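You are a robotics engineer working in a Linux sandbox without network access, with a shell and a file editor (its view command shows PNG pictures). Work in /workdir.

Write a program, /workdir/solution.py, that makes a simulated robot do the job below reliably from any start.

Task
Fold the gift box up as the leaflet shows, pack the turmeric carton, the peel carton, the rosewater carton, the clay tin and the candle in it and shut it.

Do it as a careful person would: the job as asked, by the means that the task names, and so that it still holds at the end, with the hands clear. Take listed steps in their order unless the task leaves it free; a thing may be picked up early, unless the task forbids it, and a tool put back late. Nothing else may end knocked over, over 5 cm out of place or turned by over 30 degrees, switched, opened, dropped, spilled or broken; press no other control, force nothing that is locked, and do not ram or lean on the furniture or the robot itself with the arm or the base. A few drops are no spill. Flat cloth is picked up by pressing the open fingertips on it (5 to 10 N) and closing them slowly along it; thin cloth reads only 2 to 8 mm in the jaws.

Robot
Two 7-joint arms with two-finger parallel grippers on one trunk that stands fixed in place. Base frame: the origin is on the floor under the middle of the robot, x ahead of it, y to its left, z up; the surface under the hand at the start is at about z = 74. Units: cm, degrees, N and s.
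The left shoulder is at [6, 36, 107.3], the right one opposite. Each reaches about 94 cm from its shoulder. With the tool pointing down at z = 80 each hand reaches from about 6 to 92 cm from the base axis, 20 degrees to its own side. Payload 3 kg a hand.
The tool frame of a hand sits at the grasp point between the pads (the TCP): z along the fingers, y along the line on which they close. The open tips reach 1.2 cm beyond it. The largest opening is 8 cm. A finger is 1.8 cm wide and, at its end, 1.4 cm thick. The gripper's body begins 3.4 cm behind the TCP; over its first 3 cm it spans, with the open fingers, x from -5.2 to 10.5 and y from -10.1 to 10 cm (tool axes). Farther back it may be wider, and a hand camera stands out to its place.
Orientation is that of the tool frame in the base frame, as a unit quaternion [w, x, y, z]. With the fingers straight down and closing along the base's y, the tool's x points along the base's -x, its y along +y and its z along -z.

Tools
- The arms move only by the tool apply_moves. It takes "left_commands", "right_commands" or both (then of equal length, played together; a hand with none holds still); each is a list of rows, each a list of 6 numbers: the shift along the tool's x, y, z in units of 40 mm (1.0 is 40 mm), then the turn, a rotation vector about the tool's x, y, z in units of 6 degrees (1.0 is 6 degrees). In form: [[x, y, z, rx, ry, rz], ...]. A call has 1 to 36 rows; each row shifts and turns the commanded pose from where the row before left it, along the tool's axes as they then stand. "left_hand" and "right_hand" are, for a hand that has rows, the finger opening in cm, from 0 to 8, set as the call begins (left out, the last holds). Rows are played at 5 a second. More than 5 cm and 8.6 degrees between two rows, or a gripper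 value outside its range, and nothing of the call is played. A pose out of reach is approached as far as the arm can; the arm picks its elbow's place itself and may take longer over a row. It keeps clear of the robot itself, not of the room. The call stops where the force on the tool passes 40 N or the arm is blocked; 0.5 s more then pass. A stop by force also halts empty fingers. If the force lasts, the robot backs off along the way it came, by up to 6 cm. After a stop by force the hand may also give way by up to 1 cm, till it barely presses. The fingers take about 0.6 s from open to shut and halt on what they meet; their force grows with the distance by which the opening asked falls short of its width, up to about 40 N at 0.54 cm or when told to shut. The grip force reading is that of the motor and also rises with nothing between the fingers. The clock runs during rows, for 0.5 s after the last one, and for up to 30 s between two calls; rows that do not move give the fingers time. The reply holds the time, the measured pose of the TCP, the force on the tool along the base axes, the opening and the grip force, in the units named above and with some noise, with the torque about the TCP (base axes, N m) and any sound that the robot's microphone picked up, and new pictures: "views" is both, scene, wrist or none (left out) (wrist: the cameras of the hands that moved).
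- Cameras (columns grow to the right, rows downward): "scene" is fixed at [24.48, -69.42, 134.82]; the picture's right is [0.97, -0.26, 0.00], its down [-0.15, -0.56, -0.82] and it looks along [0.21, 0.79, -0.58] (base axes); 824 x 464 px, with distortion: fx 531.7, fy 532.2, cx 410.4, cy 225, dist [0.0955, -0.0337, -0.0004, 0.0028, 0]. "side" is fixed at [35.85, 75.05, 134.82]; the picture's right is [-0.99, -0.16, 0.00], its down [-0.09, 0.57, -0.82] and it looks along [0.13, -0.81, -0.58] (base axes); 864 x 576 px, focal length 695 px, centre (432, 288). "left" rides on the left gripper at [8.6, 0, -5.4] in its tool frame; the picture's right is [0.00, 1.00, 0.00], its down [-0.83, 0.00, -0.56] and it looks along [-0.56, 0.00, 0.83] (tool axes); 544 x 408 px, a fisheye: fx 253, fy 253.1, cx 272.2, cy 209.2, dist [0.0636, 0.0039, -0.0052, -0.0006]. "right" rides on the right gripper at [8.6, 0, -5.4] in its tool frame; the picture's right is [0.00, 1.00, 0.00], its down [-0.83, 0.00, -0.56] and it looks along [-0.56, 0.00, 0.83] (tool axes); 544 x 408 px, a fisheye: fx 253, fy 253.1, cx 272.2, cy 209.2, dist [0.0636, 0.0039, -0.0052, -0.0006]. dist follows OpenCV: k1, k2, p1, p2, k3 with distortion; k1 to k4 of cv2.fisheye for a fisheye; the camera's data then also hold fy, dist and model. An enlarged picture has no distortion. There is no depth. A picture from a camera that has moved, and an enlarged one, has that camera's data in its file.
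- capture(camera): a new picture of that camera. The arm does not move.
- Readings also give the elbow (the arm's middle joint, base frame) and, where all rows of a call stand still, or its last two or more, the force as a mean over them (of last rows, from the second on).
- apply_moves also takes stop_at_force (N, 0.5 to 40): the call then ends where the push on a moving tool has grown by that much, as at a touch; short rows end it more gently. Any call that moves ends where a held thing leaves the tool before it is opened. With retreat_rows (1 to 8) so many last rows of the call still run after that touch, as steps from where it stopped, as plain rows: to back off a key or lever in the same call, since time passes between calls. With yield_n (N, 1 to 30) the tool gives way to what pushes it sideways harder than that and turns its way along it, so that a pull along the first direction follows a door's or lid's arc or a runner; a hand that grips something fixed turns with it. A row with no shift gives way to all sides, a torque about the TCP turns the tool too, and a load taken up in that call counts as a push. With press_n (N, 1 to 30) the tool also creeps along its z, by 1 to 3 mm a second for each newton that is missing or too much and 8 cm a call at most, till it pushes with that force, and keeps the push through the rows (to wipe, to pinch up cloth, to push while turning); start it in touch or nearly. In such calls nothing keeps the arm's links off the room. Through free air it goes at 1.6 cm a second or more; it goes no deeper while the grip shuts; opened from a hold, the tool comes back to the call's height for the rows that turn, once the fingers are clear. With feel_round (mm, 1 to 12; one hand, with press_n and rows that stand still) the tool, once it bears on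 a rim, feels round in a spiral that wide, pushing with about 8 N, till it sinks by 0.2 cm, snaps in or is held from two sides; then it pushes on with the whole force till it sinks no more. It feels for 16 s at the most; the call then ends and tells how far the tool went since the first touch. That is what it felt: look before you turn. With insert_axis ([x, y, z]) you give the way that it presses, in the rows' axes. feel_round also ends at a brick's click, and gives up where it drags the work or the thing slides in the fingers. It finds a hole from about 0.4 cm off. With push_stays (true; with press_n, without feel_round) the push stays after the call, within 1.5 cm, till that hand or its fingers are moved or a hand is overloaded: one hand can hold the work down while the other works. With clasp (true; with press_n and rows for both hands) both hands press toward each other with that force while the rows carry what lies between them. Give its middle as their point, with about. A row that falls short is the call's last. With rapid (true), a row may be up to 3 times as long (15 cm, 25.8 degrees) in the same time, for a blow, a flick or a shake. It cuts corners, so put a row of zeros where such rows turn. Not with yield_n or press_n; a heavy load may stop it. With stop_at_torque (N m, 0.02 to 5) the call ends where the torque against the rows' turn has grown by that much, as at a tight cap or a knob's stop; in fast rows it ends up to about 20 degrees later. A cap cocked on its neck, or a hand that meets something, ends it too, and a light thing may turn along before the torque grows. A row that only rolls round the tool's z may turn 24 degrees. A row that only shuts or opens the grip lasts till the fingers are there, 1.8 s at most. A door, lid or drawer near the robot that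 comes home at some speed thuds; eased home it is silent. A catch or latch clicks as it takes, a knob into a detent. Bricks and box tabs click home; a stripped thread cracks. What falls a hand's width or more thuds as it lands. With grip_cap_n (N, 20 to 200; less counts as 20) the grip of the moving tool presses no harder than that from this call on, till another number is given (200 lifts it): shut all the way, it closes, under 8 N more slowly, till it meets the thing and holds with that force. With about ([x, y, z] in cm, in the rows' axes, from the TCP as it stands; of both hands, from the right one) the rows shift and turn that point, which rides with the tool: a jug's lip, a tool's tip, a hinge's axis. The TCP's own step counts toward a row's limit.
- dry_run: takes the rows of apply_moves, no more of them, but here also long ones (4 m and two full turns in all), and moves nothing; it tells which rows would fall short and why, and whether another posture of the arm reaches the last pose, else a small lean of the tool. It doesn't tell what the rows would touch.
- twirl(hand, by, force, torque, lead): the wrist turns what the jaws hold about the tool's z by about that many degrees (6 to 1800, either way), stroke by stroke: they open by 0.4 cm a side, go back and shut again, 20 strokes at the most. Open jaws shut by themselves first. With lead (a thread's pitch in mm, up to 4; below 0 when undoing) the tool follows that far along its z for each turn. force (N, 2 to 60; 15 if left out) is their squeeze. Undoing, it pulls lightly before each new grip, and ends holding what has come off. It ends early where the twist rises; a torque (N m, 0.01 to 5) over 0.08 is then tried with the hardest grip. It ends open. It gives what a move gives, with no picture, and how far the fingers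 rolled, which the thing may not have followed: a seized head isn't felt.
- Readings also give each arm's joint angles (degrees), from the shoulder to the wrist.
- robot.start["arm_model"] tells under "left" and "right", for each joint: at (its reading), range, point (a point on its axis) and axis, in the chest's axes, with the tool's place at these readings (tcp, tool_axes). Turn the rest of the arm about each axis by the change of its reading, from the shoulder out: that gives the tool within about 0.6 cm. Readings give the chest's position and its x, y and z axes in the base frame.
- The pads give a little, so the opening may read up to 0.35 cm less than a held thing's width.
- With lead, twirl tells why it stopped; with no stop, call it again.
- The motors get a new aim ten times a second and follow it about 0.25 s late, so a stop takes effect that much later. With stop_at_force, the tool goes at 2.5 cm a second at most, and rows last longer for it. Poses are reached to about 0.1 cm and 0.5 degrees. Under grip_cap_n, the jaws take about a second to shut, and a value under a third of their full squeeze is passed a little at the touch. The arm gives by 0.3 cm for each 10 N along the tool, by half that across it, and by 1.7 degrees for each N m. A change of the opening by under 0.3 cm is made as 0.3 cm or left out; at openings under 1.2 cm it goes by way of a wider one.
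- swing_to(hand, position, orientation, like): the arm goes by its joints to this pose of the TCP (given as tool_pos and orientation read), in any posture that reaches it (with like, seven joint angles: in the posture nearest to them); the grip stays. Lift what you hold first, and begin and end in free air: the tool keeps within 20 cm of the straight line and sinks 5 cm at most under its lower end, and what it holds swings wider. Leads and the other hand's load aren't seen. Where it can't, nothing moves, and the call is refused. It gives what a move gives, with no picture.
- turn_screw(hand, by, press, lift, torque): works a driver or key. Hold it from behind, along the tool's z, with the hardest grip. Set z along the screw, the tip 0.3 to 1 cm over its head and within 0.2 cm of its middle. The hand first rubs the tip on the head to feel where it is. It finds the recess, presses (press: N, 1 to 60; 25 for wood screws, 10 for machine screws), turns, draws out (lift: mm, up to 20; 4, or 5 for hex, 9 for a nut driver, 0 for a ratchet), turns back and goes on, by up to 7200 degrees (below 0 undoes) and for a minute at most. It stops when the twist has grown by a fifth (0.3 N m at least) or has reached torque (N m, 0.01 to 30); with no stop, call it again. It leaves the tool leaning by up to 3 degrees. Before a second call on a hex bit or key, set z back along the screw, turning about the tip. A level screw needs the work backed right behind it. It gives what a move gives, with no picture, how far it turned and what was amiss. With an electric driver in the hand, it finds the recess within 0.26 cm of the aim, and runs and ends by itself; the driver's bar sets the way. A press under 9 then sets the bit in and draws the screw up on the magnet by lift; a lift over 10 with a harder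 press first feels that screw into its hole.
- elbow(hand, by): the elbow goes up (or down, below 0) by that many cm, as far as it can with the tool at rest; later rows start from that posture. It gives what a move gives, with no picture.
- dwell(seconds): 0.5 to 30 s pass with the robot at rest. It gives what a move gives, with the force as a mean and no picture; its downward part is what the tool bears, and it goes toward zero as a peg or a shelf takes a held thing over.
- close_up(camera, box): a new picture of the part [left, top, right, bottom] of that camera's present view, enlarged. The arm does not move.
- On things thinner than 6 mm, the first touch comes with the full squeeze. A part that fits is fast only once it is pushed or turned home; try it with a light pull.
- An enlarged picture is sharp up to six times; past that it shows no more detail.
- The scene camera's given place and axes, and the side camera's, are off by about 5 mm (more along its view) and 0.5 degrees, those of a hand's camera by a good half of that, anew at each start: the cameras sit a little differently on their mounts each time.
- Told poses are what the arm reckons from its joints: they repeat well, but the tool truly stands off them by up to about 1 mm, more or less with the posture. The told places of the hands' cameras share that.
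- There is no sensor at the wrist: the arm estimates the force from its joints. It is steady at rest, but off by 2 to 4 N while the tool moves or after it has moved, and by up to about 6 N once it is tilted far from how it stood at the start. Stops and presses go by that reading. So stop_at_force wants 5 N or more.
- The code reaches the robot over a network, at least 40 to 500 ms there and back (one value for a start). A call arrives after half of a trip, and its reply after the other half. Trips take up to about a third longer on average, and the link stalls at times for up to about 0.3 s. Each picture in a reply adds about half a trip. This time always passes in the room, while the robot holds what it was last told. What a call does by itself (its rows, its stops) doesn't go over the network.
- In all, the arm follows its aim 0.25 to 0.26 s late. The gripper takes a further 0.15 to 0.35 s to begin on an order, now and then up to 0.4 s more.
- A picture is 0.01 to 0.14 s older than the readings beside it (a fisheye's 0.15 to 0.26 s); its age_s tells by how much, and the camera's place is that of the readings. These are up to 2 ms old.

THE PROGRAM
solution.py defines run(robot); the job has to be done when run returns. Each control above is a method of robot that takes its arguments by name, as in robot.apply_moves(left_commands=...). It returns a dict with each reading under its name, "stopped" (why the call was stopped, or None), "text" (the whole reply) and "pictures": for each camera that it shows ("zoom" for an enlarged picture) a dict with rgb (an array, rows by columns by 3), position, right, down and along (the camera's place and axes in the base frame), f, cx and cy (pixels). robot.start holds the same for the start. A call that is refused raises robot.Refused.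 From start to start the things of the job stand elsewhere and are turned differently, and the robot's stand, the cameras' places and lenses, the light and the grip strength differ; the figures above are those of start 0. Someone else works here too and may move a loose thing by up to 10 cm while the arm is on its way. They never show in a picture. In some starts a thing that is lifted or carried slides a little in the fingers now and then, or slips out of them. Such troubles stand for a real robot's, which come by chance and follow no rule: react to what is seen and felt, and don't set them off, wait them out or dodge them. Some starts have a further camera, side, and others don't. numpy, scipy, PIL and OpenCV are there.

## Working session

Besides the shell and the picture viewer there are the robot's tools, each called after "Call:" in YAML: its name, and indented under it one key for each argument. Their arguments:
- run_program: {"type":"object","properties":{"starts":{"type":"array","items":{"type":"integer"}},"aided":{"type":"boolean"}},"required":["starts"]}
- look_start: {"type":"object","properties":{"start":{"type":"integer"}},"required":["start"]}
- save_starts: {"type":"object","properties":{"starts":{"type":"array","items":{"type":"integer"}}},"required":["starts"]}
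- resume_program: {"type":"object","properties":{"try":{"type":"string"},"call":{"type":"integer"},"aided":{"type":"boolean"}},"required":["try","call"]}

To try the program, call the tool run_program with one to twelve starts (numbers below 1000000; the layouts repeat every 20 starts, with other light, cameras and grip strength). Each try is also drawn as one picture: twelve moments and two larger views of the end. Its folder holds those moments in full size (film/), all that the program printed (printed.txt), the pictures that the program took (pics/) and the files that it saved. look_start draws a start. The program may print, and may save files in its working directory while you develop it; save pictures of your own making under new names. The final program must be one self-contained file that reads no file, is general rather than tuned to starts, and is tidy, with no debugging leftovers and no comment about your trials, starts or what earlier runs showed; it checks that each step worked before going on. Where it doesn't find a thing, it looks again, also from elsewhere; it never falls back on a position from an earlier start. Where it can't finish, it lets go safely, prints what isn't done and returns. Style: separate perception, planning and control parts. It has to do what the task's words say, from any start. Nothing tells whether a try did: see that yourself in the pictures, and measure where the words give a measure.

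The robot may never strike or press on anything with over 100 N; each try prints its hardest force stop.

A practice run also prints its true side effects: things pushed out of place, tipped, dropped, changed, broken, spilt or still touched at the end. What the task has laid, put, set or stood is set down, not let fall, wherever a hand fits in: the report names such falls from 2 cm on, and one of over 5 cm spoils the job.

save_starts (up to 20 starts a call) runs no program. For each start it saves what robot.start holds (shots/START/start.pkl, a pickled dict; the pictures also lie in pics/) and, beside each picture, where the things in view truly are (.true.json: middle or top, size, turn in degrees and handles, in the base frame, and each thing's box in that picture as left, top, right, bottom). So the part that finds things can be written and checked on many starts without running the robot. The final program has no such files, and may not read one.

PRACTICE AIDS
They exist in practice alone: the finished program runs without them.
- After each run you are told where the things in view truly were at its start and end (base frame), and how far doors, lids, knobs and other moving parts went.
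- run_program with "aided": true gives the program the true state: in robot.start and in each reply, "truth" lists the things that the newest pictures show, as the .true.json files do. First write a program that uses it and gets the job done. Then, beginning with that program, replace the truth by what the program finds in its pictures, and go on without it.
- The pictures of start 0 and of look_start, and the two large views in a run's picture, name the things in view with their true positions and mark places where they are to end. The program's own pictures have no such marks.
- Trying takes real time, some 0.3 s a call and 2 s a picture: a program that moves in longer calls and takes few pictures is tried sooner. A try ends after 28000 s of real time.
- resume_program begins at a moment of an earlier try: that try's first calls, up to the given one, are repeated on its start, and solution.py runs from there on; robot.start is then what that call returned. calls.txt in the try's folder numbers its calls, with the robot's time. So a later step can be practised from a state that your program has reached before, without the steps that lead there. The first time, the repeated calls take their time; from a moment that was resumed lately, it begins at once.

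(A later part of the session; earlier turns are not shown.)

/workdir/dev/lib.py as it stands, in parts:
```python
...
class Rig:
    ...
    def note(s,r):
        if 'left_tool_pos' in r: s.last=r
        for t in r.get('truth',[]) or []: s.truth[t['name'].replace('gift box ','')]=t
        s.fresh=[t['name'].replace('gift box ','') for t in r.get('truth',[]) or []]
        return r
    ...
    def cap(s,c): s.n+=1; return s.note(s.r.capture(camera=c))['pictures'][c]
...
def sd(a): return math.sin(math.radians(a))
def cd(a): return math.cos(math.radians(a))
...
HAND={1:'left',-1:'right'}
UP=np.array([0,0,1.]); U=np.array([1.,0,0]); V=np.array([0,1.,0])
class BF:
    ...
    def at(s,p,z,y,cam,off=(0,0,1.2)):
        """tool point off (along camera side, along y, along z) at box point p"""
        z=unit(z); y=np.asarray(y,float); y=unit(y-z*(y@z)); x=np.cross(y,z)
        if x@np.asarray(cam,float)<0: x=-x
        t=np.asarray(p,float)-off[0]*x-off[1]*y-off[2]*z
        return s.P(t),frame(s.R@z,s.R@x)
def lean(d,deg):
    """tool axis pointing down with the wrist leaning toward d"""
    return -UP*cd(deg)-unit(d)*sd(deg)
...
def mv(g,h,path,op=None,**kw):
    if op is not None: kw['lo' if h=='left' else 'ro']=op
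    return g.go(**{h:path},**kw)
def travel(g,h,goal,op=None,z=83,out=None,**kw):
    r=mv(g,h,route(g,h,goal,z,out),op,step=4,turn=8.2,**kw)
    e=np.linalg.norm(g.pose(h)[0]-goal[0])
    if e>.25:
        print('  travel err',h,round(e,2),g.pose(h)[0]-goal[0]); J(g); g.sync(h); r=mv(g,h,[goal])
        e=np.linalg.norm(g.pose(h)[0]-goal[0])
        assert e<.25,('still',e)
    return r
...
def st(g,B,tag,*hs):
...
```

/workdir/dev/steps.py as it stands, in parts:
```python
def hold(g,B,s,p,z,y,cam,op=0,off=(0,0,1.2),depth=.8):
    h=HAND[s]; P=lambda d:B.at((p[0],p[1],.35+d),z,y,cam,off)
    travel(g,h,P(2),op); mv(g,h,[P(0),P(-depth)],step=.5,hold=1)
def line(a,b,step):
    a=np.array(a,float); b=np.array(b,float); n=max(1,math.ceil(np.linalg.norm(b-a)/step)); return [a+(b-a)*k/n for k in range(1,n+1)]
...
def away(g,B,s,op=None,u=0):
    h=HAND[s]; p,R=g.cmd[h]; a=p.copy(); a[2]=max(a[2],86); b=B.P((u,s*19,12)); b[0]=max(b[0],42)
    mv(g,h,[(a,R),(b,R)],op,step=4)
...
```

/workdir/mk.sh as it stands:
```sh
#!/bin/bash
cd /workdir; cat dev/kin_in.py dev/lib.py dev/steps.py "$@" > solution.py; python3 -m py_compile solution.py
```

Call:
resume_program:
  try: "034_start3"
  call: 126
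  aided: true

```text
start 3: the program ran to its end; ended at 465 s after 34 calls; force stops 0; side effects: none; picture: runs/035_start3/film.png
truly, at the start (base frame, cm): gift box middle [45.1, -0.8, 74.1], turned -96.0 degrees; turmeric carton middle [51.7, 15.2, 74.9], turned -16.0 degrees; gift box inside top [45.3, -0.8, 74.3], turned -96.0 degrees; peel carton middle [40.9, 24.1, 74.9], turned 159.0 degrees; rosewater carton middle [50.3, 22.2, 74.9], turned 11.0 degrees; clay tin middle [43.6, -24.2, 74.8], turned 99.0 degrees; candle middle [56.2, -21.9, 74.8], turned -135.0 degrees; gift box left side middle [46.2, 9.8, 74.1], turned to -0.0 degrees (shut 90.0, open 0.0); gift box left front ear middle [36.3, 10.7, 74.1], turned to -0.0 degrees (shut 90.0, open 0.0); gift box left back ear middle [55.9, 8.8, 74.1], turned to 0.0 degrees (shut 90.0, open 0.0); gift box right back ear middle [53.8, -12.2, 74.1], turned to 0.0 degrees (shut 90.0, open 0.0); gift box right side middle [44.1, -11.3, 74.1], turned to -0.0 degrees (shut 90.0, open 0.0); gift box right lid wing middle [63.5, -12.2, 74.1], turned to 0.0 degrees (shut 90.0, open 0.0); gift box right front ear middle [34.2, -10.3, 74.1], turned to -0.0 degrees (shut 90.0, open 0.0); gift box left lid wing middle [65.4, 6.8, 74.1], turned to 0.0 degrees (shut 90.0, open 0.0); gift box front wall middle [35.4, 0.2, 74.1], turned to -0.0 degrees (shut 90.0, open 0.0)
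truly, at the end (base frame, cm): gift box middle [37.7, -0.2, 74.2], turned -97.0 degrees; turmeric carton middle [51.7, 15.2, 74.9], turned -16.0 degrees; gift box inside top [37.9, -0.2, 74.3], turned -97.0 degrees; peel carton middle [40.9, 24.1, 74.9], turned 159.0 degrees; rosewater carton middle [50.3, 22.2, 74.9], turned 11.0 degrees; clay tin middle [43.6, -24.2, 74.8], turned 99.0 degrees; candle middle [56.2, -21.9, 74.8], turned -135.0 degrees; gift box right lid wing middle [56.0, -11.8, 74.2], turned to 1.5 degrees (shut 90.0, open 0.0); gift box left lid wing middle [58.1, 7.1, 74.1], turned to -0.0 degrees (shut 90.0, open 0.0); gift box left back ear middle [45.6, 4.4, 76.5], turned to 86.5 degrees (shut 90.0, open 0.0); gift box right back ear middle [44.2, -6.4, 76.5], turned to 88.0 degrees (shut 90.0, open 0.0); gift box left side middle [38.7, 7.9, 76.6], turned to 90.1 degrees (shut 90.0, open 0.0); gift box right side middle [36.8, -8.3, 76.6], turned to 90.0 degrees (shut 90.0, open 0.0); gift box lid middle [56.8, -2.3, 74.1], turned to 0.0 degrees (shut 90.0, open 0.0); gift box back wall middle [47.5, -1.3, 74.2], turned to -0.0 degrees (shut 90.0, open 0.0); gift box lid flap middle [65.5, -3.4, 74.2], turned to 0.1 degrees (shut 90.0, open 0.0)
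truly, parts that move: gift box left side turns from 90 (shut) to 0 (open) degrees: -0 at the start, -0 to 90.2 on the way, 90.1 at the end; gift box left front ear turns from 90 (shut) to 0 (open) degrees: -0 at the start, -0 to -0 on the way, -0 at the end; gift box left back ear turns from 90 (shut) to 0 (open) degrees: 0 at the start, 0 to 86.6 on the way, 86.5 at the end; gift box right back ear turns from 90 (shut) to 0 (open) degrees: 0 at the start, 0 to 88.3 on the way, 88 at the end; gift box right side turns from 90 (shut) to 0 (open) degrees: -0 at the start, -0 to 90 on the way, 90 at the end; gift box right lid wing turns from 90 (shut) to 0 (open) degrees: 0 at the start, 0 to 1.5 on the way, 1.5 at the end; gift box right front ear turns from 90 (shut) to 0 (open) degrees: -0 at the start, -0 to 89.8 on the way, 89.6 at the end; gift box left lid wing turns from 90 (shut) to 0 (open) degrees: 0 at the start, 0 to 0.1 on the way, -0 at the end
s=90 wt=80 | box(0.1 0.0 0.2) y0 t0 
[5 359s] slid: R t(-6.86 -3.90 7.00) e(0.06 0.08 -0.04)0 F(-0.6 -1.0 1.9) o4.05 | fw=90 iw=99 lbe=86 ls=90 rbe=88 rfe=90 rs=90 wt=80 | box(0.1 0.1 0.2) y0 t0 
[9 370s] hold: L t(22.96 4.14 0.53) e(-0.03 0.14 1.03)0 F(-8.3 5.3 22.0) o0.0 | lbe=86 ls=90 rbe=88 rs=90 | box(0.2 0.1 0.2) y0 t0 
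  GAP 1.2 row 19/20 call 10
  GAP 0.5 row 10/15 call 11
[11 378s] edge: R t(18.31 -7.72 0.23) e(0.01 -0.05 0.06)1 F(0.2 -6.3 2.4) o7.99 | lbe=86 ls=90 rbe=88 rs=90 | box(0.3 -0.0 0.2) y0 t0 
  GAP 0.3 row 19/20 call 12
[12 383s] lift: R t(18.31 -6.94 2.15) e(0.01 0.09 -0.02)0 F(1.7 -1.5 0.6) o7.99 | lbe=86 ls=90 rbe=88 rlw=1 rs=90 | box(0.3 0.2 0.2) y-1 t0 
  GAP 0.5 row 6/31 call 13
[13 390s] lifted: R t(18.31 -6.24 3.63) e(0.01 0.08 0.07)0 F(0.9 0.4 1.2) o7.99 | lbe=86 ls=90 rbe=88 rlw=1 rs=90 | box(0.3 0.3 0.2) y-1 t0 
  GAP 1.3 row 0/5 call 14
[14 392s] off: R t(18.32 -10.22 3.65) e(0.02 0.10 0.08)0 F(1.8 -0.7 2.0) o7.99 | lbe=86 ls=90 rbe=88 rlw=1 rs=90 | box(0.3 0.3 0.2) y-1 t0 
[16 407s] over: R t(19.54 -5.53 0.57) e(0.04 0.12 0.04)0 F(3.5 -0.9 1.3) o0.0 | lbe=86 ls=90 rbe=88 rlw=1 rs=90 | box(0.3 0.3 0.2) y-1 t0 
[17 410s] off: R t(19.61 -10.51 4.93) e(0.11 0.08 0.08)0 F(2.2 -1.7 2.0) o0.0 | lbe=86 ls=90 rbe=88 rlw=1 rs=90 | box(0.3 0.3 0.2) y-1 t0 
[21 419s] hold: R t(23.17 -3.86 0.54) e(0.17 0.14 1.04)0 F(-5.3 -6.3 26.0) o0.0 | lbe=86 ls=90 rbe=88 rlw=2 rs=90 | box(0.3 0.3 0.2) y-1 t0 
  GAP 1.2 row 16/20 call 22
  GAP 0.5 row 6/15 call 23
[23 429s] edge: L t(18.22 7.81 0.22) e(-0.07 0.15 0.05)0 F(1.8 2.6 1.8) o7.99 | lbe=86 ls=90 rbe=88 rlw=2 rs=90 | box(0.3 0.3 0.2) y-1 t0 
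  GAP 0.3 row 19/20 call 24
[24 434s] lift: L t(18.27 7.09 2.20) e(-0.03 0.07 0.03)0 F(-0.5 -0.3 0.1) o7.98 | lbe=86 ls=90 rbe=88 rlw=2 rs=90 | box(0.3 0.3 0.2) y-1 t0 
  GAP 0.5 row 8/31 call 25
[25 441s] lifted: L t(18.32 6.40 3.62) e(0.03 0.08 0.05)0 F(-1.7 -0.1 -0.7) o7.98 | lbe=86 ls=90 rbe=88 rlw=2 rs=90 | box(0.3 0.3 0.2) y-1 t0 
  GAP 1.3 row 0/5 call 26
[26 442s] off: L t(18.20 10.34 3.60) e(-0.09 0.02 0.03)0 F(-1.7 -0.4 -0.8) o7.98 | lbe=86 ls=90 rbe=88 rlw=2 rs=90 | box(0.3 0.3 0.2) y-1 t0 
[28 458s] over: L t(19.47 5.65 0.63) e(-0.03 0.01 0.10)0 F(-0.1 0.3 0.4) o0.0 | lbe=86 ls=90 rbe=88 rlw=2 rs=90 | box(0.3 0.3 0.2) y-1 t0 
[29 460s] off: L t(19.43 10.65 4.90) e(-0.06 0.07 0.05)0 F(-0.5 -0.5 -1.6) o0.0 | lbe=86 ls=90 rbe=88 rlw=2 rs=90 | box(0.3 0.3 0.2) y-1 t0 
[32 464s] wings: | lbe=86 ls=90 rbe=88 rlw=2 rs=90 | box(0.2 0.2 0.2) y-1 t0
```

```bash
cd /workdir; for n in 011 012 013 014 015 016 017 018 019; do echo "== $n"; sed -n '/^def run/,$p' runs/${n}_start3/solution.py | grep -n "lambda\|tl=\|side(" | head -3 | cut -c1-170; grep -v "^ \|Trace" runs/${n}_start3/printed.txt | sed 's/ L t[^|]*o0.0/ /; s/| box.*//' | cut -c1-130 | tail -6; done | head -90
```

```text
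== 011
4:    H=lambda z,v=4.5:B.tip((0,v,z),zl,(0,1,0))
6:    T=lambda v,h,tl=5:B.tip((0,v,h),(0,sd(tl),-cd(tl)),(-1,0,0),(0,-w/2,1.2))
[5 12s] a 5:  R tip[  0.05 -10.76   0.66] err[ 0.05 -0.26 -0.11] F[ 2.19 -9.32  0.7 ] o4.12 || rs=3 
[6 13s] a 10:  R tip[ -0.04 -10.42   1.22] err[-0.05  0.04 -0.01] F[ 0.87 -0.61  1.5 ] o4.0 ||  
[7 14s] a 15:  R tip[  0.   -10.35   1.67] err[ 0.01  0.04 -0.02] F[3.99 0.32 1.2 ] o4.0 ||  
[8 16s] off:  R tip[ -0.03 -13.18   4.7 ] err[-0.03 -0.06  0.02] F[ 1.37 -0.56 -0.3 ] o4.0 ||  
[8 22s] 5s: ||  
[8 43s] 25s: ||  
== 012
4:    H=lambda z,v=5.8:B.tip((0,v,z),zl,(0,1,0))
6:    T=lambda v,h,tl=2.4:B.tip((0,v,h),(0,sd(tl),-cd(tl)),(-1,0,0),(0,-w/2,1.2))
[2 7s] press:  ||  
== pen 0.15 ramp 0.4 0.1
pad v-12.91 z0.07 F[-1.75  4.4 ] rs0.0 cz0.2 tilt0 bv0.0
== 013
4:    T=lambda v,h,tl=2.4:B.tip((0,v,h),(0,sd(tl),-cd(tl)),(-1,0,0),(0,-w/2,1.2))
12:    X=lambda v,h,tl=0:B.tip((0,v,h),(0,sd(tl),-cd(tl)),(0,-1,0),(-.9,0,1.2))
120 tip v-7.17 z3.44 err[0.06 0.19 0.25] F[-1.94  2.9 ] rs120.9 tilt0 bv-0.0
135 tip v-6.37 z2.87 err[0.06 0.22 0.22] F[-6.44  4.1 ] rs135.5 tilt0 bv-0.0
150 tip v-6.01 z2.46 err[ 0.05 -0.03  0.53] F[-9.74 10.4 ] rs143.5 tilt0 bv-0.0
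5s tip v-14.58 z3.03 err[0.06 0.3  0.18] F[0.09 0.6 ] rs78.1 tilt0 bv-0.0
35s tip v-14.59 z3.03 err[0.06 0.29 0.18] F[0.01 0.8 ] rs78.1 tilt0 bv-0.0
65s tip v-14.59 z3.03 err[0.06 0.29 0.18] F[0.2 0.7] rs78.1 tilt0 bv-0.1
== 014
[ 25.75 -70.51 133.7 ] [ 0.25  0.79 -0.55] [ 39.77 -26.84  97.34]
== 015
[17 55s] lift: L t(-0.01 8.59 2.07) e(-0.01 0.41 -0.10)0 F(-1.1 8.6 -1.3) o7.99 | ls=23 rs=7 
[18 59s] lifted: L t(-0.05 7.28 4.56) e(-0.05 -0.01 0.05)0 F(-0.4 -0.1 -0.2) o7.95 | ls=7 rs=7 
[19 61s] off: L t(-0.05 10.19 4.57) e(-0.05 0.05 0.09)0 F(-0.8 0.9 -0.5) o7.95 | ls=7 rs=7 
[21 71s] over:  | ls=7 rs=7 
[22 73s] off:  | ls=7 rs=7 
[24 75s] sides: | ls=7 rs=7 
== 016
[13 101s] off:  | lbe=-1 lfe=-1 ls=70 rs=7 
[17 109s] hold:  | lbe=-1 lfe=-1 ls=70 rs=7 
[19 113s] at: R t(0.06 -14.19 0.21) e(0.00 0.00 0.00)0 F(2.0 -0.5 -0.9) o0.0 | lbe=-1 lfe=-1 ls=70 rs=7 
[21 122s] over: R t(0.02 -6.45 2.52) e(0.02 0.01 0.00)0 F(2.6 0.4 0.6) o0.0 | lbe=-1 lfe=-1 ls=70 rs=17 
[22 125s] off: R t(-0.07 -12.30 4.60) e(-0.07 0.02 -0.10)0 F(4.3 -1.1 1.5) o0.0 | lbe=-1 lfe=-1 ls=70 rs=17 
[23 125s] sides: | lbe=-1 lfe=-1 ls=70 rs=17 
== 017
3:    c=np.array((0,s*8.15,0)); o=s*V; tl=10; w=4.85; cam=o
4:    X=lambda x,z:B.at(c+o*x+UP*z,lean(o,tl),np.cross(o,UP),cam,(-.9,0,1.2))
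[2 114s] s:  | lbe=-1 lfe=-1 ls=70 rs=7 
[3 115s] s:  | lbe=-1 lfe=-1 ls=70 rs=7 
[4 116s] s:  | lbe=-1 lfe=-1 ls=70 rs=7 
[5 117s] s:  | lbe=-1 lfe=-1 ls=70 rs=7 
[6 118s] s:  | lbe=-1 lfe=-1 ls=70 rs=7 
[7 119s] s:  | lbe=-1 lfe=-1 ls=70 rs=7 
== 018
4:    side(g,B,-1); travel(g,'left',B.at((0,20,12),-UP,V,-U))
5:    side(g,B,1)
[26 90s] ear3: L t(-8.09 9.33 1.71) e(-0.03 -0.02 -0.08)0 F(-2.8 0.9 1.2) o7.99 | lfe=2 ls=72 rs=1 
[27 92s] ear6: L t(-4.45 8.69 1.92) e(0.00 0.02 -0.06)0 F(0.1 0.9 -0.6) o7.99 | lbe=-1 lfe=1 ls=73 rs=1 
[28 98s] pinch: L t(-4.47 8.70 1.91) e(-0.01 0.03 -0.07)0 F(0.1 0.9 -0.6) o0.77 | lbe=-1 lfe=1 ls=70 rs=1 
[29 100s] open: L t(-4.47 8.70 1.91) e(-0.01 0.03 -0.07)0 F(-0.0 1.0 -0.6) o7.97 | lbe=-1 lfe=1 ls=72 rs=1 
[30 101s] up: L t(-4.49 10.05 6.69) e(-0.03 -0.01 -0.10)0 F(-0.0 -0.8 -0.6) o7.97 | lbe=-1 lfe=1 ls=70 rs=1 
[31 101s] sides: | lbe=-1 lfe=1 ls=70 rs=1 
== 019
Lv0 Rv0 -13 -4.4 right hand would fall short: row 18, 19, 20, 21, 22, 23, 24, 25, 26, 27, 28, 29, 30, 31, 32, 33, 34 (row 18: t
Lv30 Ru 0 -6.8 right hand would fall short: row 15, 16, 17, 18, 19, 20, 21, 22, 23, 24, 25, 26, 27, 28, 29, 30, 31, 32, 33, 3
Lv30 Ru -4 -5.2 right hand would fall short: row 17, 18, 19, 20, 21, 22, 23, 24, 25, 26, 27, 28, 29, 30, 31, 32, 33, 34 (row 1
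Lv30 Ru -7 -2.8 right hand would fall short: row 20, 21, 22, 23, 24, 25, 26, 27, 28, 29, 30, 31, 32, 33, 34 (row 20: the arm w
Lv30 Ru -10 None every row is in reach
Lv30 Ru -13 None every row is in reach
```

```bash
cd /workdir; sed -n '/^def run/,$p' runs/012_start3/solution.py | cut -c1-220; cut -c1-110 runs/012_start3/printed.txt | head -20; echo; sed -n '/^def run/,$p' runs/013_start3/solution.py | sed -n 1,12p | cut -c1-220; cut -c1-100 runs/013_start3/printed.txt | head -24
```

```text
def run(robot):
    g=Rig(robot); B=true_box(g)
    zl=(0,-sd(14),-cd(14))
    H=lambda z,v=5.8:B.tip((0,v,z),zl,(0,1,0))
    w=8
    T=lambda v,h,tl=2.4:B.tip((0,v,h),(0,sd(tl),-cd(tl)),(-1,0,0),(0,-w/2,1.2))
    g.go(left=[H(16,10),H(6),H(1.2)],right=[T(-20,20),T(-18,12),T(-14,3)],lo=0,ro=w)
    g.go(left=[H(-0.6)],step=.3,hold=2); rep(g,B,'press',['left'])
    def st():
        p,R=g.pose('right'); q=B.inv(p+R@np.array([0,-w/2,1.2])); t=g.truth['right side']; b=g.truth['gift box']
        return f"pad v{q[1]:.2f} z{q[2]:.2f} F{(B.R.T@g.force('right'))[1:]} rs{t['now']} cz{t['centre'][2]-74:.1f} tilt{b['tilt']} bv{B.inv(b['centre'])[1]:.1f}"
    def trial(pen,ramp,hs,step):
        print('== pen',pen,'ramp',ramp,step)
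        e=-13.0+B.inv(g.truth['gift box']['centre'])[1]
        g.go(right=[T(e-.5,2),T(e-.5,0.5),T(e-.5,-0.03)],hold=1,step=1.5)
        g.go(right=[T(e+pen,-0.03)],step=.25); print(st())
        for h in hs:
            g.go(right=[T(e+pen+ramp*min(h,1)+h*h/14,h)],step=step); print(' h',h,st())
            if h>0.5 and g.truth['right side']['centre'][2]<74.25: break
        ok=g.truth['right side']['now']>10
        g.go(right=[T(e-1.5,h+.2)],step=1); print(' off',st())
        return ok
    for a in((.15,.4,[.2,.3,.45,.6,.9,1.2,1.6,2.0],.1),(.3,.3,[.2,.3,.45,.6,.9,1.2,1.6,2.0],.1),(.3,.3,[1.0,1.6,2.0],1),(.6,.1,[.2,.3,.45,.6,.9,1.2,1.6,2.0],.1)):
        if trial(*a): break
[2 7s] press: L tip[0.02 5.84 0.49] err[0.02 0.04 1.1 ] F[-8.33  2.74 27.1 ] o0.0 ||  | box [0.1  0.01 0.1 ] y
== pen 0.15 ramp 0.4 0.1
pad v-12.91 z0.07 F[-1.75  4.4 ] rs0.0 cz0.2 tilt0 bv0.0
 h 0.2 pad v-12.89 z0.11 F[-3.96  0.7 ] rs0.4 cz0.2 tilt0 bv0.0
 h 0.3 pad v-12.91 z0.27 F[-5.86 -0.6 ] rs2.3 cz0.2 tilt0 bv0.0
 h 0.45 pad v-12.87 z0.39 F[-7.55 -2.5 ] rs3.6 cz0.3 tilt0 bv0.0
 h 0.6 pad v-12.86 z0.51 F[-7.55  0.5 ] rs4.9 cz0.4 tilt0 bv0.0
 h 0.9 pad v-12.80 z0.76 F[-9.52  0.7 ] rs8.0 cz0.5 tilt0 bv0.1
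 h 1.2 pad v-12.76 z1.02 F[-10.99   1.9 ] rs11.1 cz0.6 tilt0 bv0.1
 h 1.6 pad v-12.70 z1.40 F[-9.74 -0.1 ] rs13.8 cz0.9 tilt0 bv0.1
 h 2.0 pad v-12.50 z1.83 F[-8.41 -1.3 ] rs21.0 cz1.0 tilt0 bv0.1
 off pad v-14.52 z2.16 F[-0.58  1.7 ] rs4.2 cz0.3 tilt0 bv0.1

def run(robot):
    g=Rig(robot); B=Box((45.15,-0.75),-6)
    w=8
    T=lambda v,h,tl=2.4:B.tip((0,v,h),(0,sd(tl),-cd(tl)),(-1,0,0),(0,-w/2,1.2))
    def st():
        p,R=g.pose('right'); q=B.inv(p+R@np.array([0,0,1.2])); t=g.truth['right side']; b=g.truth['gift box']
        return f"tip v{q[1]:.2f} z{q[2]:.2f} err{B.R.T@(p-g.cmd['right'][0])} F{(B.R.T@g.force('right'))[1:]} rs{t['now']} tilt{b['tilt']} bv{B.inv(b['centre'])[1]:.1f}"
    for a,tl in((26,5),(32,9),(38,12),(45,15)):
        g.go(right=[T(-8.15-4.55*cd(a)+.1,4.75*sd(a),tl)],step=.15,turn=1); print(a,st())
    g.go(right=[T(-14,3.3,10)],step=.3); print('off',st())
    g.note(robot.dwell(seconds=5)); print('5s',st())
    X=lambda v,h,tl=0:B.tip((0,v,h),(0,sd(tl),-cd(tl)),(0,-1,0),(-.9,0,1.2))
26 tip v-8.34 z2.53 err[-0.01 -0.18  0.1 ] F[-14.2   3. ] rs26.2 tilt0 bv0.2
32 tip v-8.05 z3.38 err[-0.01 -0.08  0.24] F[-13.31   4.4 ] rs33.7 tilt0 bv0.2
38 tip v-7.71 z4.10 err[0.01 0.03 0.35] F[-12.15   4.6 ] rs40.9 tilt0 bv0.2
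45 tip v-7.39 z4.69 err[0.01 0.02 0.3 ] F[-8.08  6.  ] rs47.2 tilt0 bv0.2
off tip v-9.77 z4.18 err[0.02 0.28 0.18] F[1.62 1.8 ] rs20.0 tilt0 bv0.2
5s tip v-9.77 z4.18 err[0.02 0.28 0.18] F[1.63 1.8 ] rs20.0 tilt0 bv0.1
x tip v-14.52 z0.82 err[0.02 0.37 0.17] F[0.67 1.8 ] rs20.0 tilt0 bv0.1
45 tip v-12.24 z2.45 err[0.04 0.12 0.18] F[-4.29  3.4 ] rs45.9 tilt0 bv0.1
   off tip v-14.55 z3.02 err[0.05 0.33 0.17] F[ 0.03 -1.  ] rs21.9 tilt0 bv0.1
60 tip v-11.22 z3.22 err[0.09 0.14 0.17] F[-7.12  2.8 ] rs61.8 tilt0 bv0.1
   off tip v-14.57 z2.99 err[0.01 0.3  0.14] F[-0.55  0.2 ] rs29.4 tilt0 bv0.1
75 tip v-9.99 z3.64 err[0.05 0.2  0.11] F[-4.57 -1.1 ] rs77.6 tilt0 bv0.1
   off tip v-14.59 z3.01 err[0.05 0.29 0.16] F[1.72 2.2 ] rs38.2 tilt0 bv0.1
90 tip v-8.95 z3.77 err[0.06 0.23 0.17] F[-6.46  2.5 ] rs93.4 tilt0 bv0.1
   off tip v-14.59 z3.01 err[0.03 0.29 0.16] F[0.71 0.7 ] rs45.9 tilt0 bv0.1
105 tip v-7.97 z3.74 err[-0.    0.27  0.23] F[-4.53  2.2 ] rs107.9 tilt0 bv-0.0
   off tip v-14.59 z3.04 err[0.02 0.29 0.19] F[-1.02  1.5 ] rs54.2 tilt0 bv-0.0
120 tip v-7.17 z3.44 err[0.06 0.19 0.25] F[-1.94  2.9 ] rs120.9 tilt0 bv-0.0
   off tip v-14.63 z3.00 err[0.08 0.25 0.15] F[-1.32  3.5 ] rs61.9 tilt0 bv-0.0
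135 tip v-6.37 z2.87 err[0.06 0.22 0.22] F[-6.44  4.1 ] rs135.5 tilt0 bv-0.0
   off tip v-14.59 z2.97 err[0.06 0.29 0.12] F[0.17 2.3 ] rs71.2 tilt0 bv-0.0
150 tip v-6.01 z2.46 err[ 0.05 -0.03  0.53] F[-9.74 10.4 ] rs143.5 tilt0 bv-0.0
   off tip v-14.57 z3.03 err[0.05 0.31 0.18] F[0.61 0.6 ] rs78.1 tilt0 bv-0.0
5s tip v-14.58 z3.03 err[0.06 0.3  0.18] F[0.09 0.6 ] rs78.1 tilt0 bv-0.0
```

```bash
cd /workdir; cat >> dev/steps.py <<'E'
def lift_x(g,B,s,c,o,w,pen=.55,tl=1,log=(),upto=60):
    h=HAND[s]; c=np.array(c,float)
    X=lambda x,z,tl=tl:B.at(c+o*x+UP*z,lean(o,tl),np.cross(o,UP),o,(-.9,0,1.2))
    travel(g,h,X(w+.4,1.5),0)
    mv(g,h,[X(*q) for q in line((w+.4,1.5),(w+.4,.2),.45)+line((w+.4,.2),(w+.3,0),.1)+line((w+.3,0),(w-pen*.7,0),.08)],hold=1); st(g,B,'edge',h)
    P=lambda a:X((w-pen)*cd(a),w*sd(a)*(1-.3*pen/w))
    a0=0
    for a in list(log)+[upto]:
        mv(g,h,[P(b) for b in np.arange(a0+2,a+.1,2)]); a0=a; st(g,B,f'a{a}',h)
def on_x(g,B,s,c,o,w,top,wait,a0=25,tl=10):
    h=HAND[s]; c=np.array(c,float); r=w-1.15
    X=lambda x,z:B.at(c+o*x+UP*z,lean(o,tl),np.cross(o,UP),o,(-.9,0,1.2))
    A=lambda a:X(r*cd(a)+.15*sd(a),.15+r*sd(a)-.15*cd(a)+.3*np.clip((a-150)/30,0,1))
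    mv(g,h,[X(w+.6,3),X(w+.6,.6)],step=.7); st(g,B,'off',h)
    mv(g,h,[X(w*cd(a)+.15*sd(a)-.25,max(.6,w*sd(a)-.9)) for a in np.arange(a0,75,7)]+[A(a) for a in np.linspace(80,top,15)],step=.6)
    if wait: g.note(g.r.dwell(seconds=wait))
    st(g,B,'over',h)
    mv(g,h,[A(a) for a in np.arange(top,80,-14)]+[X(2,5)],step=1.2); st(g,B,'off',h)
E
cat > dev/e30.py <<'E'
def run(robot):
    g=Rig(robot); B=BF((37.7,-.2),-6.8)
    for s in(-1,1):
        hold(g,B,-s,(20.5,-s*4.0),lean(-s*V,15),U,-s*V,depth=.85); st(g,B,'hold',HAND[-s])
        lift_x(g,B,s,(20.3,s*7.7,0),s*V,4.1,log=(6,14,24,40),pen=.6)
        if g.truth[('left' if s>0 else 'right')+' lid wing']['now']>20: on_x(g,B,s,(20.3,s*7.7,0),s*V,4.1,178,5)
        away(g,B,-1,u=15); away(g,B,1,u=15)
    g.cap('scene'); st(g,B,'wings')
E
./mk.sh dev/e30.py; tail -1 runs/035_start3/calls.txt
```

```text
160 464.6 s capture
```

Call:
resume_program:
  try: "035_start3"
  call: 160
  aided: true

```text
start 3: the program ran to its end; ended at 513 s after 23 calls; force stops 0; side effects: none; picture: runs/036_start3/film.png
truly, at the start (base frame, cm): gift box middle [45.1, -0.8, 74.1], turned -96.0 degrees; turmeric carton middle [51.7, 15.2, 74.9], turned -16.0 degrees; gift box inside top [45.3, -0.8, 74.3], turned -96.0 degrees; peel carton middle [40.9, 24.1, 74.9], turned 159.0 degrees; rosewater carton middle [50.3, 22.2, 74.9], turned 11.0 degrees; clay tin middle [43.6, -24.2, 74.8], turned 99.0 degrees; candle middle [56.2, -21.9, 74.8], turned -135.0 degrees; gift box left side middle [46.2, 9.8, 74.1], turned to -0.0 degrees (shut 90.0, open 0.0); gift box left front ear middle [36.3, 10.7, 74.1], turned to -0.0 degrees (shut 90.0, open 0.0); gift box left back ear middle [55.9, 8.8,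 74.1], turned to 0.0 degrees (shut 90.0, open 0.0); gift box right back ear middle [53.8, -12.2, 74.1], turned to 0.0 degrees (shut 90.0, open 0.0); gift box right side middle [44.1, -11.3, 74.1], turned to -0.0 degrees (shut 90.0, open 0.0); gift box right lid wing middle [63.5, -12.2, 74.1], turned to 0.0 degrees (shut 90.0, open 0.0); gift box right front ear middle [34.2, -10.3, 74.1], turned to -0.0 degrees (shut 90.0, open 0.0); gift box left lid wing middle [65.4, 6.8, 74.1], turned to 0.0 degrees (shut 90.0, open 0.0); gift box front wall middle [35.4, 0.2, 74.1], turned to -0.0 degrees (shut 90.0, open 0.0)
truly, at the end (base frame, cm): gift box middle [37.8, -0.2, 74.2], turned -97.0 degrees; turmeric carton middle [51.7, 15.2, 74.9], turned -16.0 degrees; gift box inside top [37.9, -0.2, 74.3], turned -97.0 degrees; peel carton middle [40.9, 24.1, 74.9], turned 159.0 degrees; rosewater carton middle [50.3, 22.2, 74.9], turned 11.0 degrees; clay tin middle [43.6, -24.2, 74.8], turned 99.0 degrees; candle middle [56.2, -21.9, 74.8], turned -135.0 degrees; gift box left lid wing middle [58.2, 7.0, 74.2], turned to 1.0 degrees (shut 90.0, open 0.0); gift box right lid wing middle [56.0, -11.9, 74.3], turned to 3.7 degrees (shut 90.0, open 0.0); gift box left back ear middle [45.6, 4.4, 76.5], turned to 86.5 degrees (shut 90.0, open 0.0); gift box right back ear middle [44.3, -6.4, 76.5], turned to 88.0 degrees (shut 90.0, open 0.0); gift box right side middle [36.8, -8.3, 76.6], turned to 90.0 degrees (shut 90.0, open 0.0); gift box left side middle [38.7, 7.9, 76.6], turned to 90.1 degrees (shut 90.0, open 0.0); gift box lid middle [56.8, -2.4, 74.1], turned to 0.0 degrees (shut 90.0, open 0.0); gift box back wall middle [47.5, -1.3, 74.2], turned to -0.0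 degrees (shut 90.0, open 0.0); gift box lid flap middle [65.6, -3.4, 74.2], turned to 0.1 degrees (shut 90.0, open 0.0)
truly, parts that move: gift box left side turns from 90 (shut) to 0 (open) degrees: -0 at the start, -0 to 90.2 on the way, 90.1 at the end; gift box left front ear turns from 90 (shut) to 0 (open) degrees: -0 at the start, -0 to 89.6 on the way, 89.6 at the end; gift box left back ear turns from 90 (shut) to 0 (open) degrees: 0 at the start, 0 to 86.5 on the way, 86.5 at the end; gift box right back ear turns from 90 (shut) to 0 (open) degrees: 0 at the start, 0 to 88.1 on the way, 88 at the end; gift box right side turns from 90 (shut) to 0 (open) degrees: -0 at the start, -0 to 90 on the way, 90 at the end; gift box right lid wing turns from 90 (shut) to 0 (open) degrees: 0 at the start, 0 to 3.9 on the way, 3.7 at the end; gift box right front ear turns from 90 (shut) to 0 (open) degrees: -0 at the start, -0 to -0 on the way, -0 at the end; gift box left lid wing turns from 90 (shut) to 0 (open) degrees: 0 at the start, 0 to 3.5 on the way, 1 at the end
[2 469s] hold: L t(20.61 4.03 0.51) e(0.11 0.03 1.01)0 F(-7.7 3.6 21.0) o0.0 | lbe=86 ls=90 rbe=88 rlw=2 rs=90 | box(0.1 0.0 0.2) y-0 t0 
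[4 476s] edge: R t(20.27 -12.49 0.05) e(-0.04 -0.21 0.07)0 F(-1.3 -6.5 2.2) o0.0 | lbe=86 ls=90 rbe=88 rlw=1 rs=90 | box(0.1 0.0 0.2) y-0 t0 
[5 477s] a6: R t(20.34 -12.48 0.34) e(0.04 -0.39 -0.05)1 F(-0.3 -10.3 -1.3) o0.0 | lbe=86 ls=90 rbe=88 rlw=4 rs=90 | box(0.1 0.0 0.2) y-0 t0 
[6 478s] a14: R t(20.27 -12.04 0.97) e(-0.03 -0.04 0.04)0 F(1.9 -1.8 0.4) o0.0 | lbe=86 ls=90 rbe=88 rlw=4 rs=90 | box(0.1 0.0 0.2) y-0 t0 
[7 480s] a24: R t(20.24 -11.84 1.62) e(-0.06 -0.04 0.04)0 F(1.0 0.0 1.3) o0.0 | lbe=86 ls=90 rbe=88 rlw=4 rs=90 | box(0.1 0.0 0.2) y-0 t0 
[8 482s] a40: R t(20.30 -11.37 2.54) e(0.00 -0.08 0.04)0 F(1.4 0.4 -1.6) o0.0 | lbe=86 ls=90 rbe=88 rlw=4 rs=90 | box(0.1 0.0 0.2) y-0 t0 
[9 485s] a60: R t(20.26 -10.45 3.44) e(-0.05 -0.09 0.06)0 F(2.0 -1.1 -0.1) o0.0 | lbe=86 ls=90 rbe=88 rlw=4 rs=90 | box(0.1 0.0 0.2) y-0 t0 
[13 493s] hold: R t(20.52 -4.03 0.55) e(0.02 -0.03 1.05)0 F(-2.0 -2.9 24.2) o0.0 | lbe=86 ls=90 rbe=88 rlw=4 rs=90 | box(0.1 0.0 0.2) y1 t0 
[15 500s] edge: L t(20.25 12.66 0.05) e(-0.05 0.37 0.07)1 F(-0.8 7.9 3.5) o0.0 | lbe=86 ls=90 rbe=88 rlw=4 rs=90 | box(0.1 0.0 0.2) y1 t0 
[16 501s] a6: L t(20.26 12.63 0.28) e(-0.03 0.54 -0.11)1 F(1.2 10.5 -1.0) o0.0 | lbe=86 llw=4 ls=90 rbe=88 rlw=4 rs=90 | box(0.1 0.0 0.2) y-0 t0 
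[17 502s] a14: L t(20.29 12.06 0.94) e(-0.01 0.06 0.01)0 F(-0.3 0.5 -0.4) o0.0 | lbe=86 llw=1 ls=90 rbe=88 rlw=4 rs=90 | box(0.1 0.0 0.2) y-0 t0 
[18 504s] a24: L t(20.28 11.86 1.63) e(-0.02 0.06 0.05)0 F(-1.2 -0.3 -1.7) o0.0 | lbe=86 llw=1 ls=90 rbe=88 rlw=4 rs=90 | box(0.1 0.0 0.2) y-0 t0 
[19 506s] a40: L t(20.30 11.32 2.54) e(0.00 0.03 0.04)0 F(-0.1 1.3 0.5) o0.0 | lbe=86 llw=1 ls=90 rbe=88 rlw=4 rs=90 | box(0.1 0.0 0.2) y-0 t0 
[20 509s] a60: L t(20.27 10.38 3.37) e(-0.03 0.02 -0.01)0 F(-0.8 1.3 -0.5) o0.0 | lbe=86 llw=1 ls=90 rbe=88 rlw=4 rs=90 | box(0.1 0.0 0.2) y-0 t0 
[23 513s] wings: | lbe=86 llw=1 ls=90 rbe=88 rlw=4 rs=90 | box(0.1 0.0 0.2) y-0 t0
```

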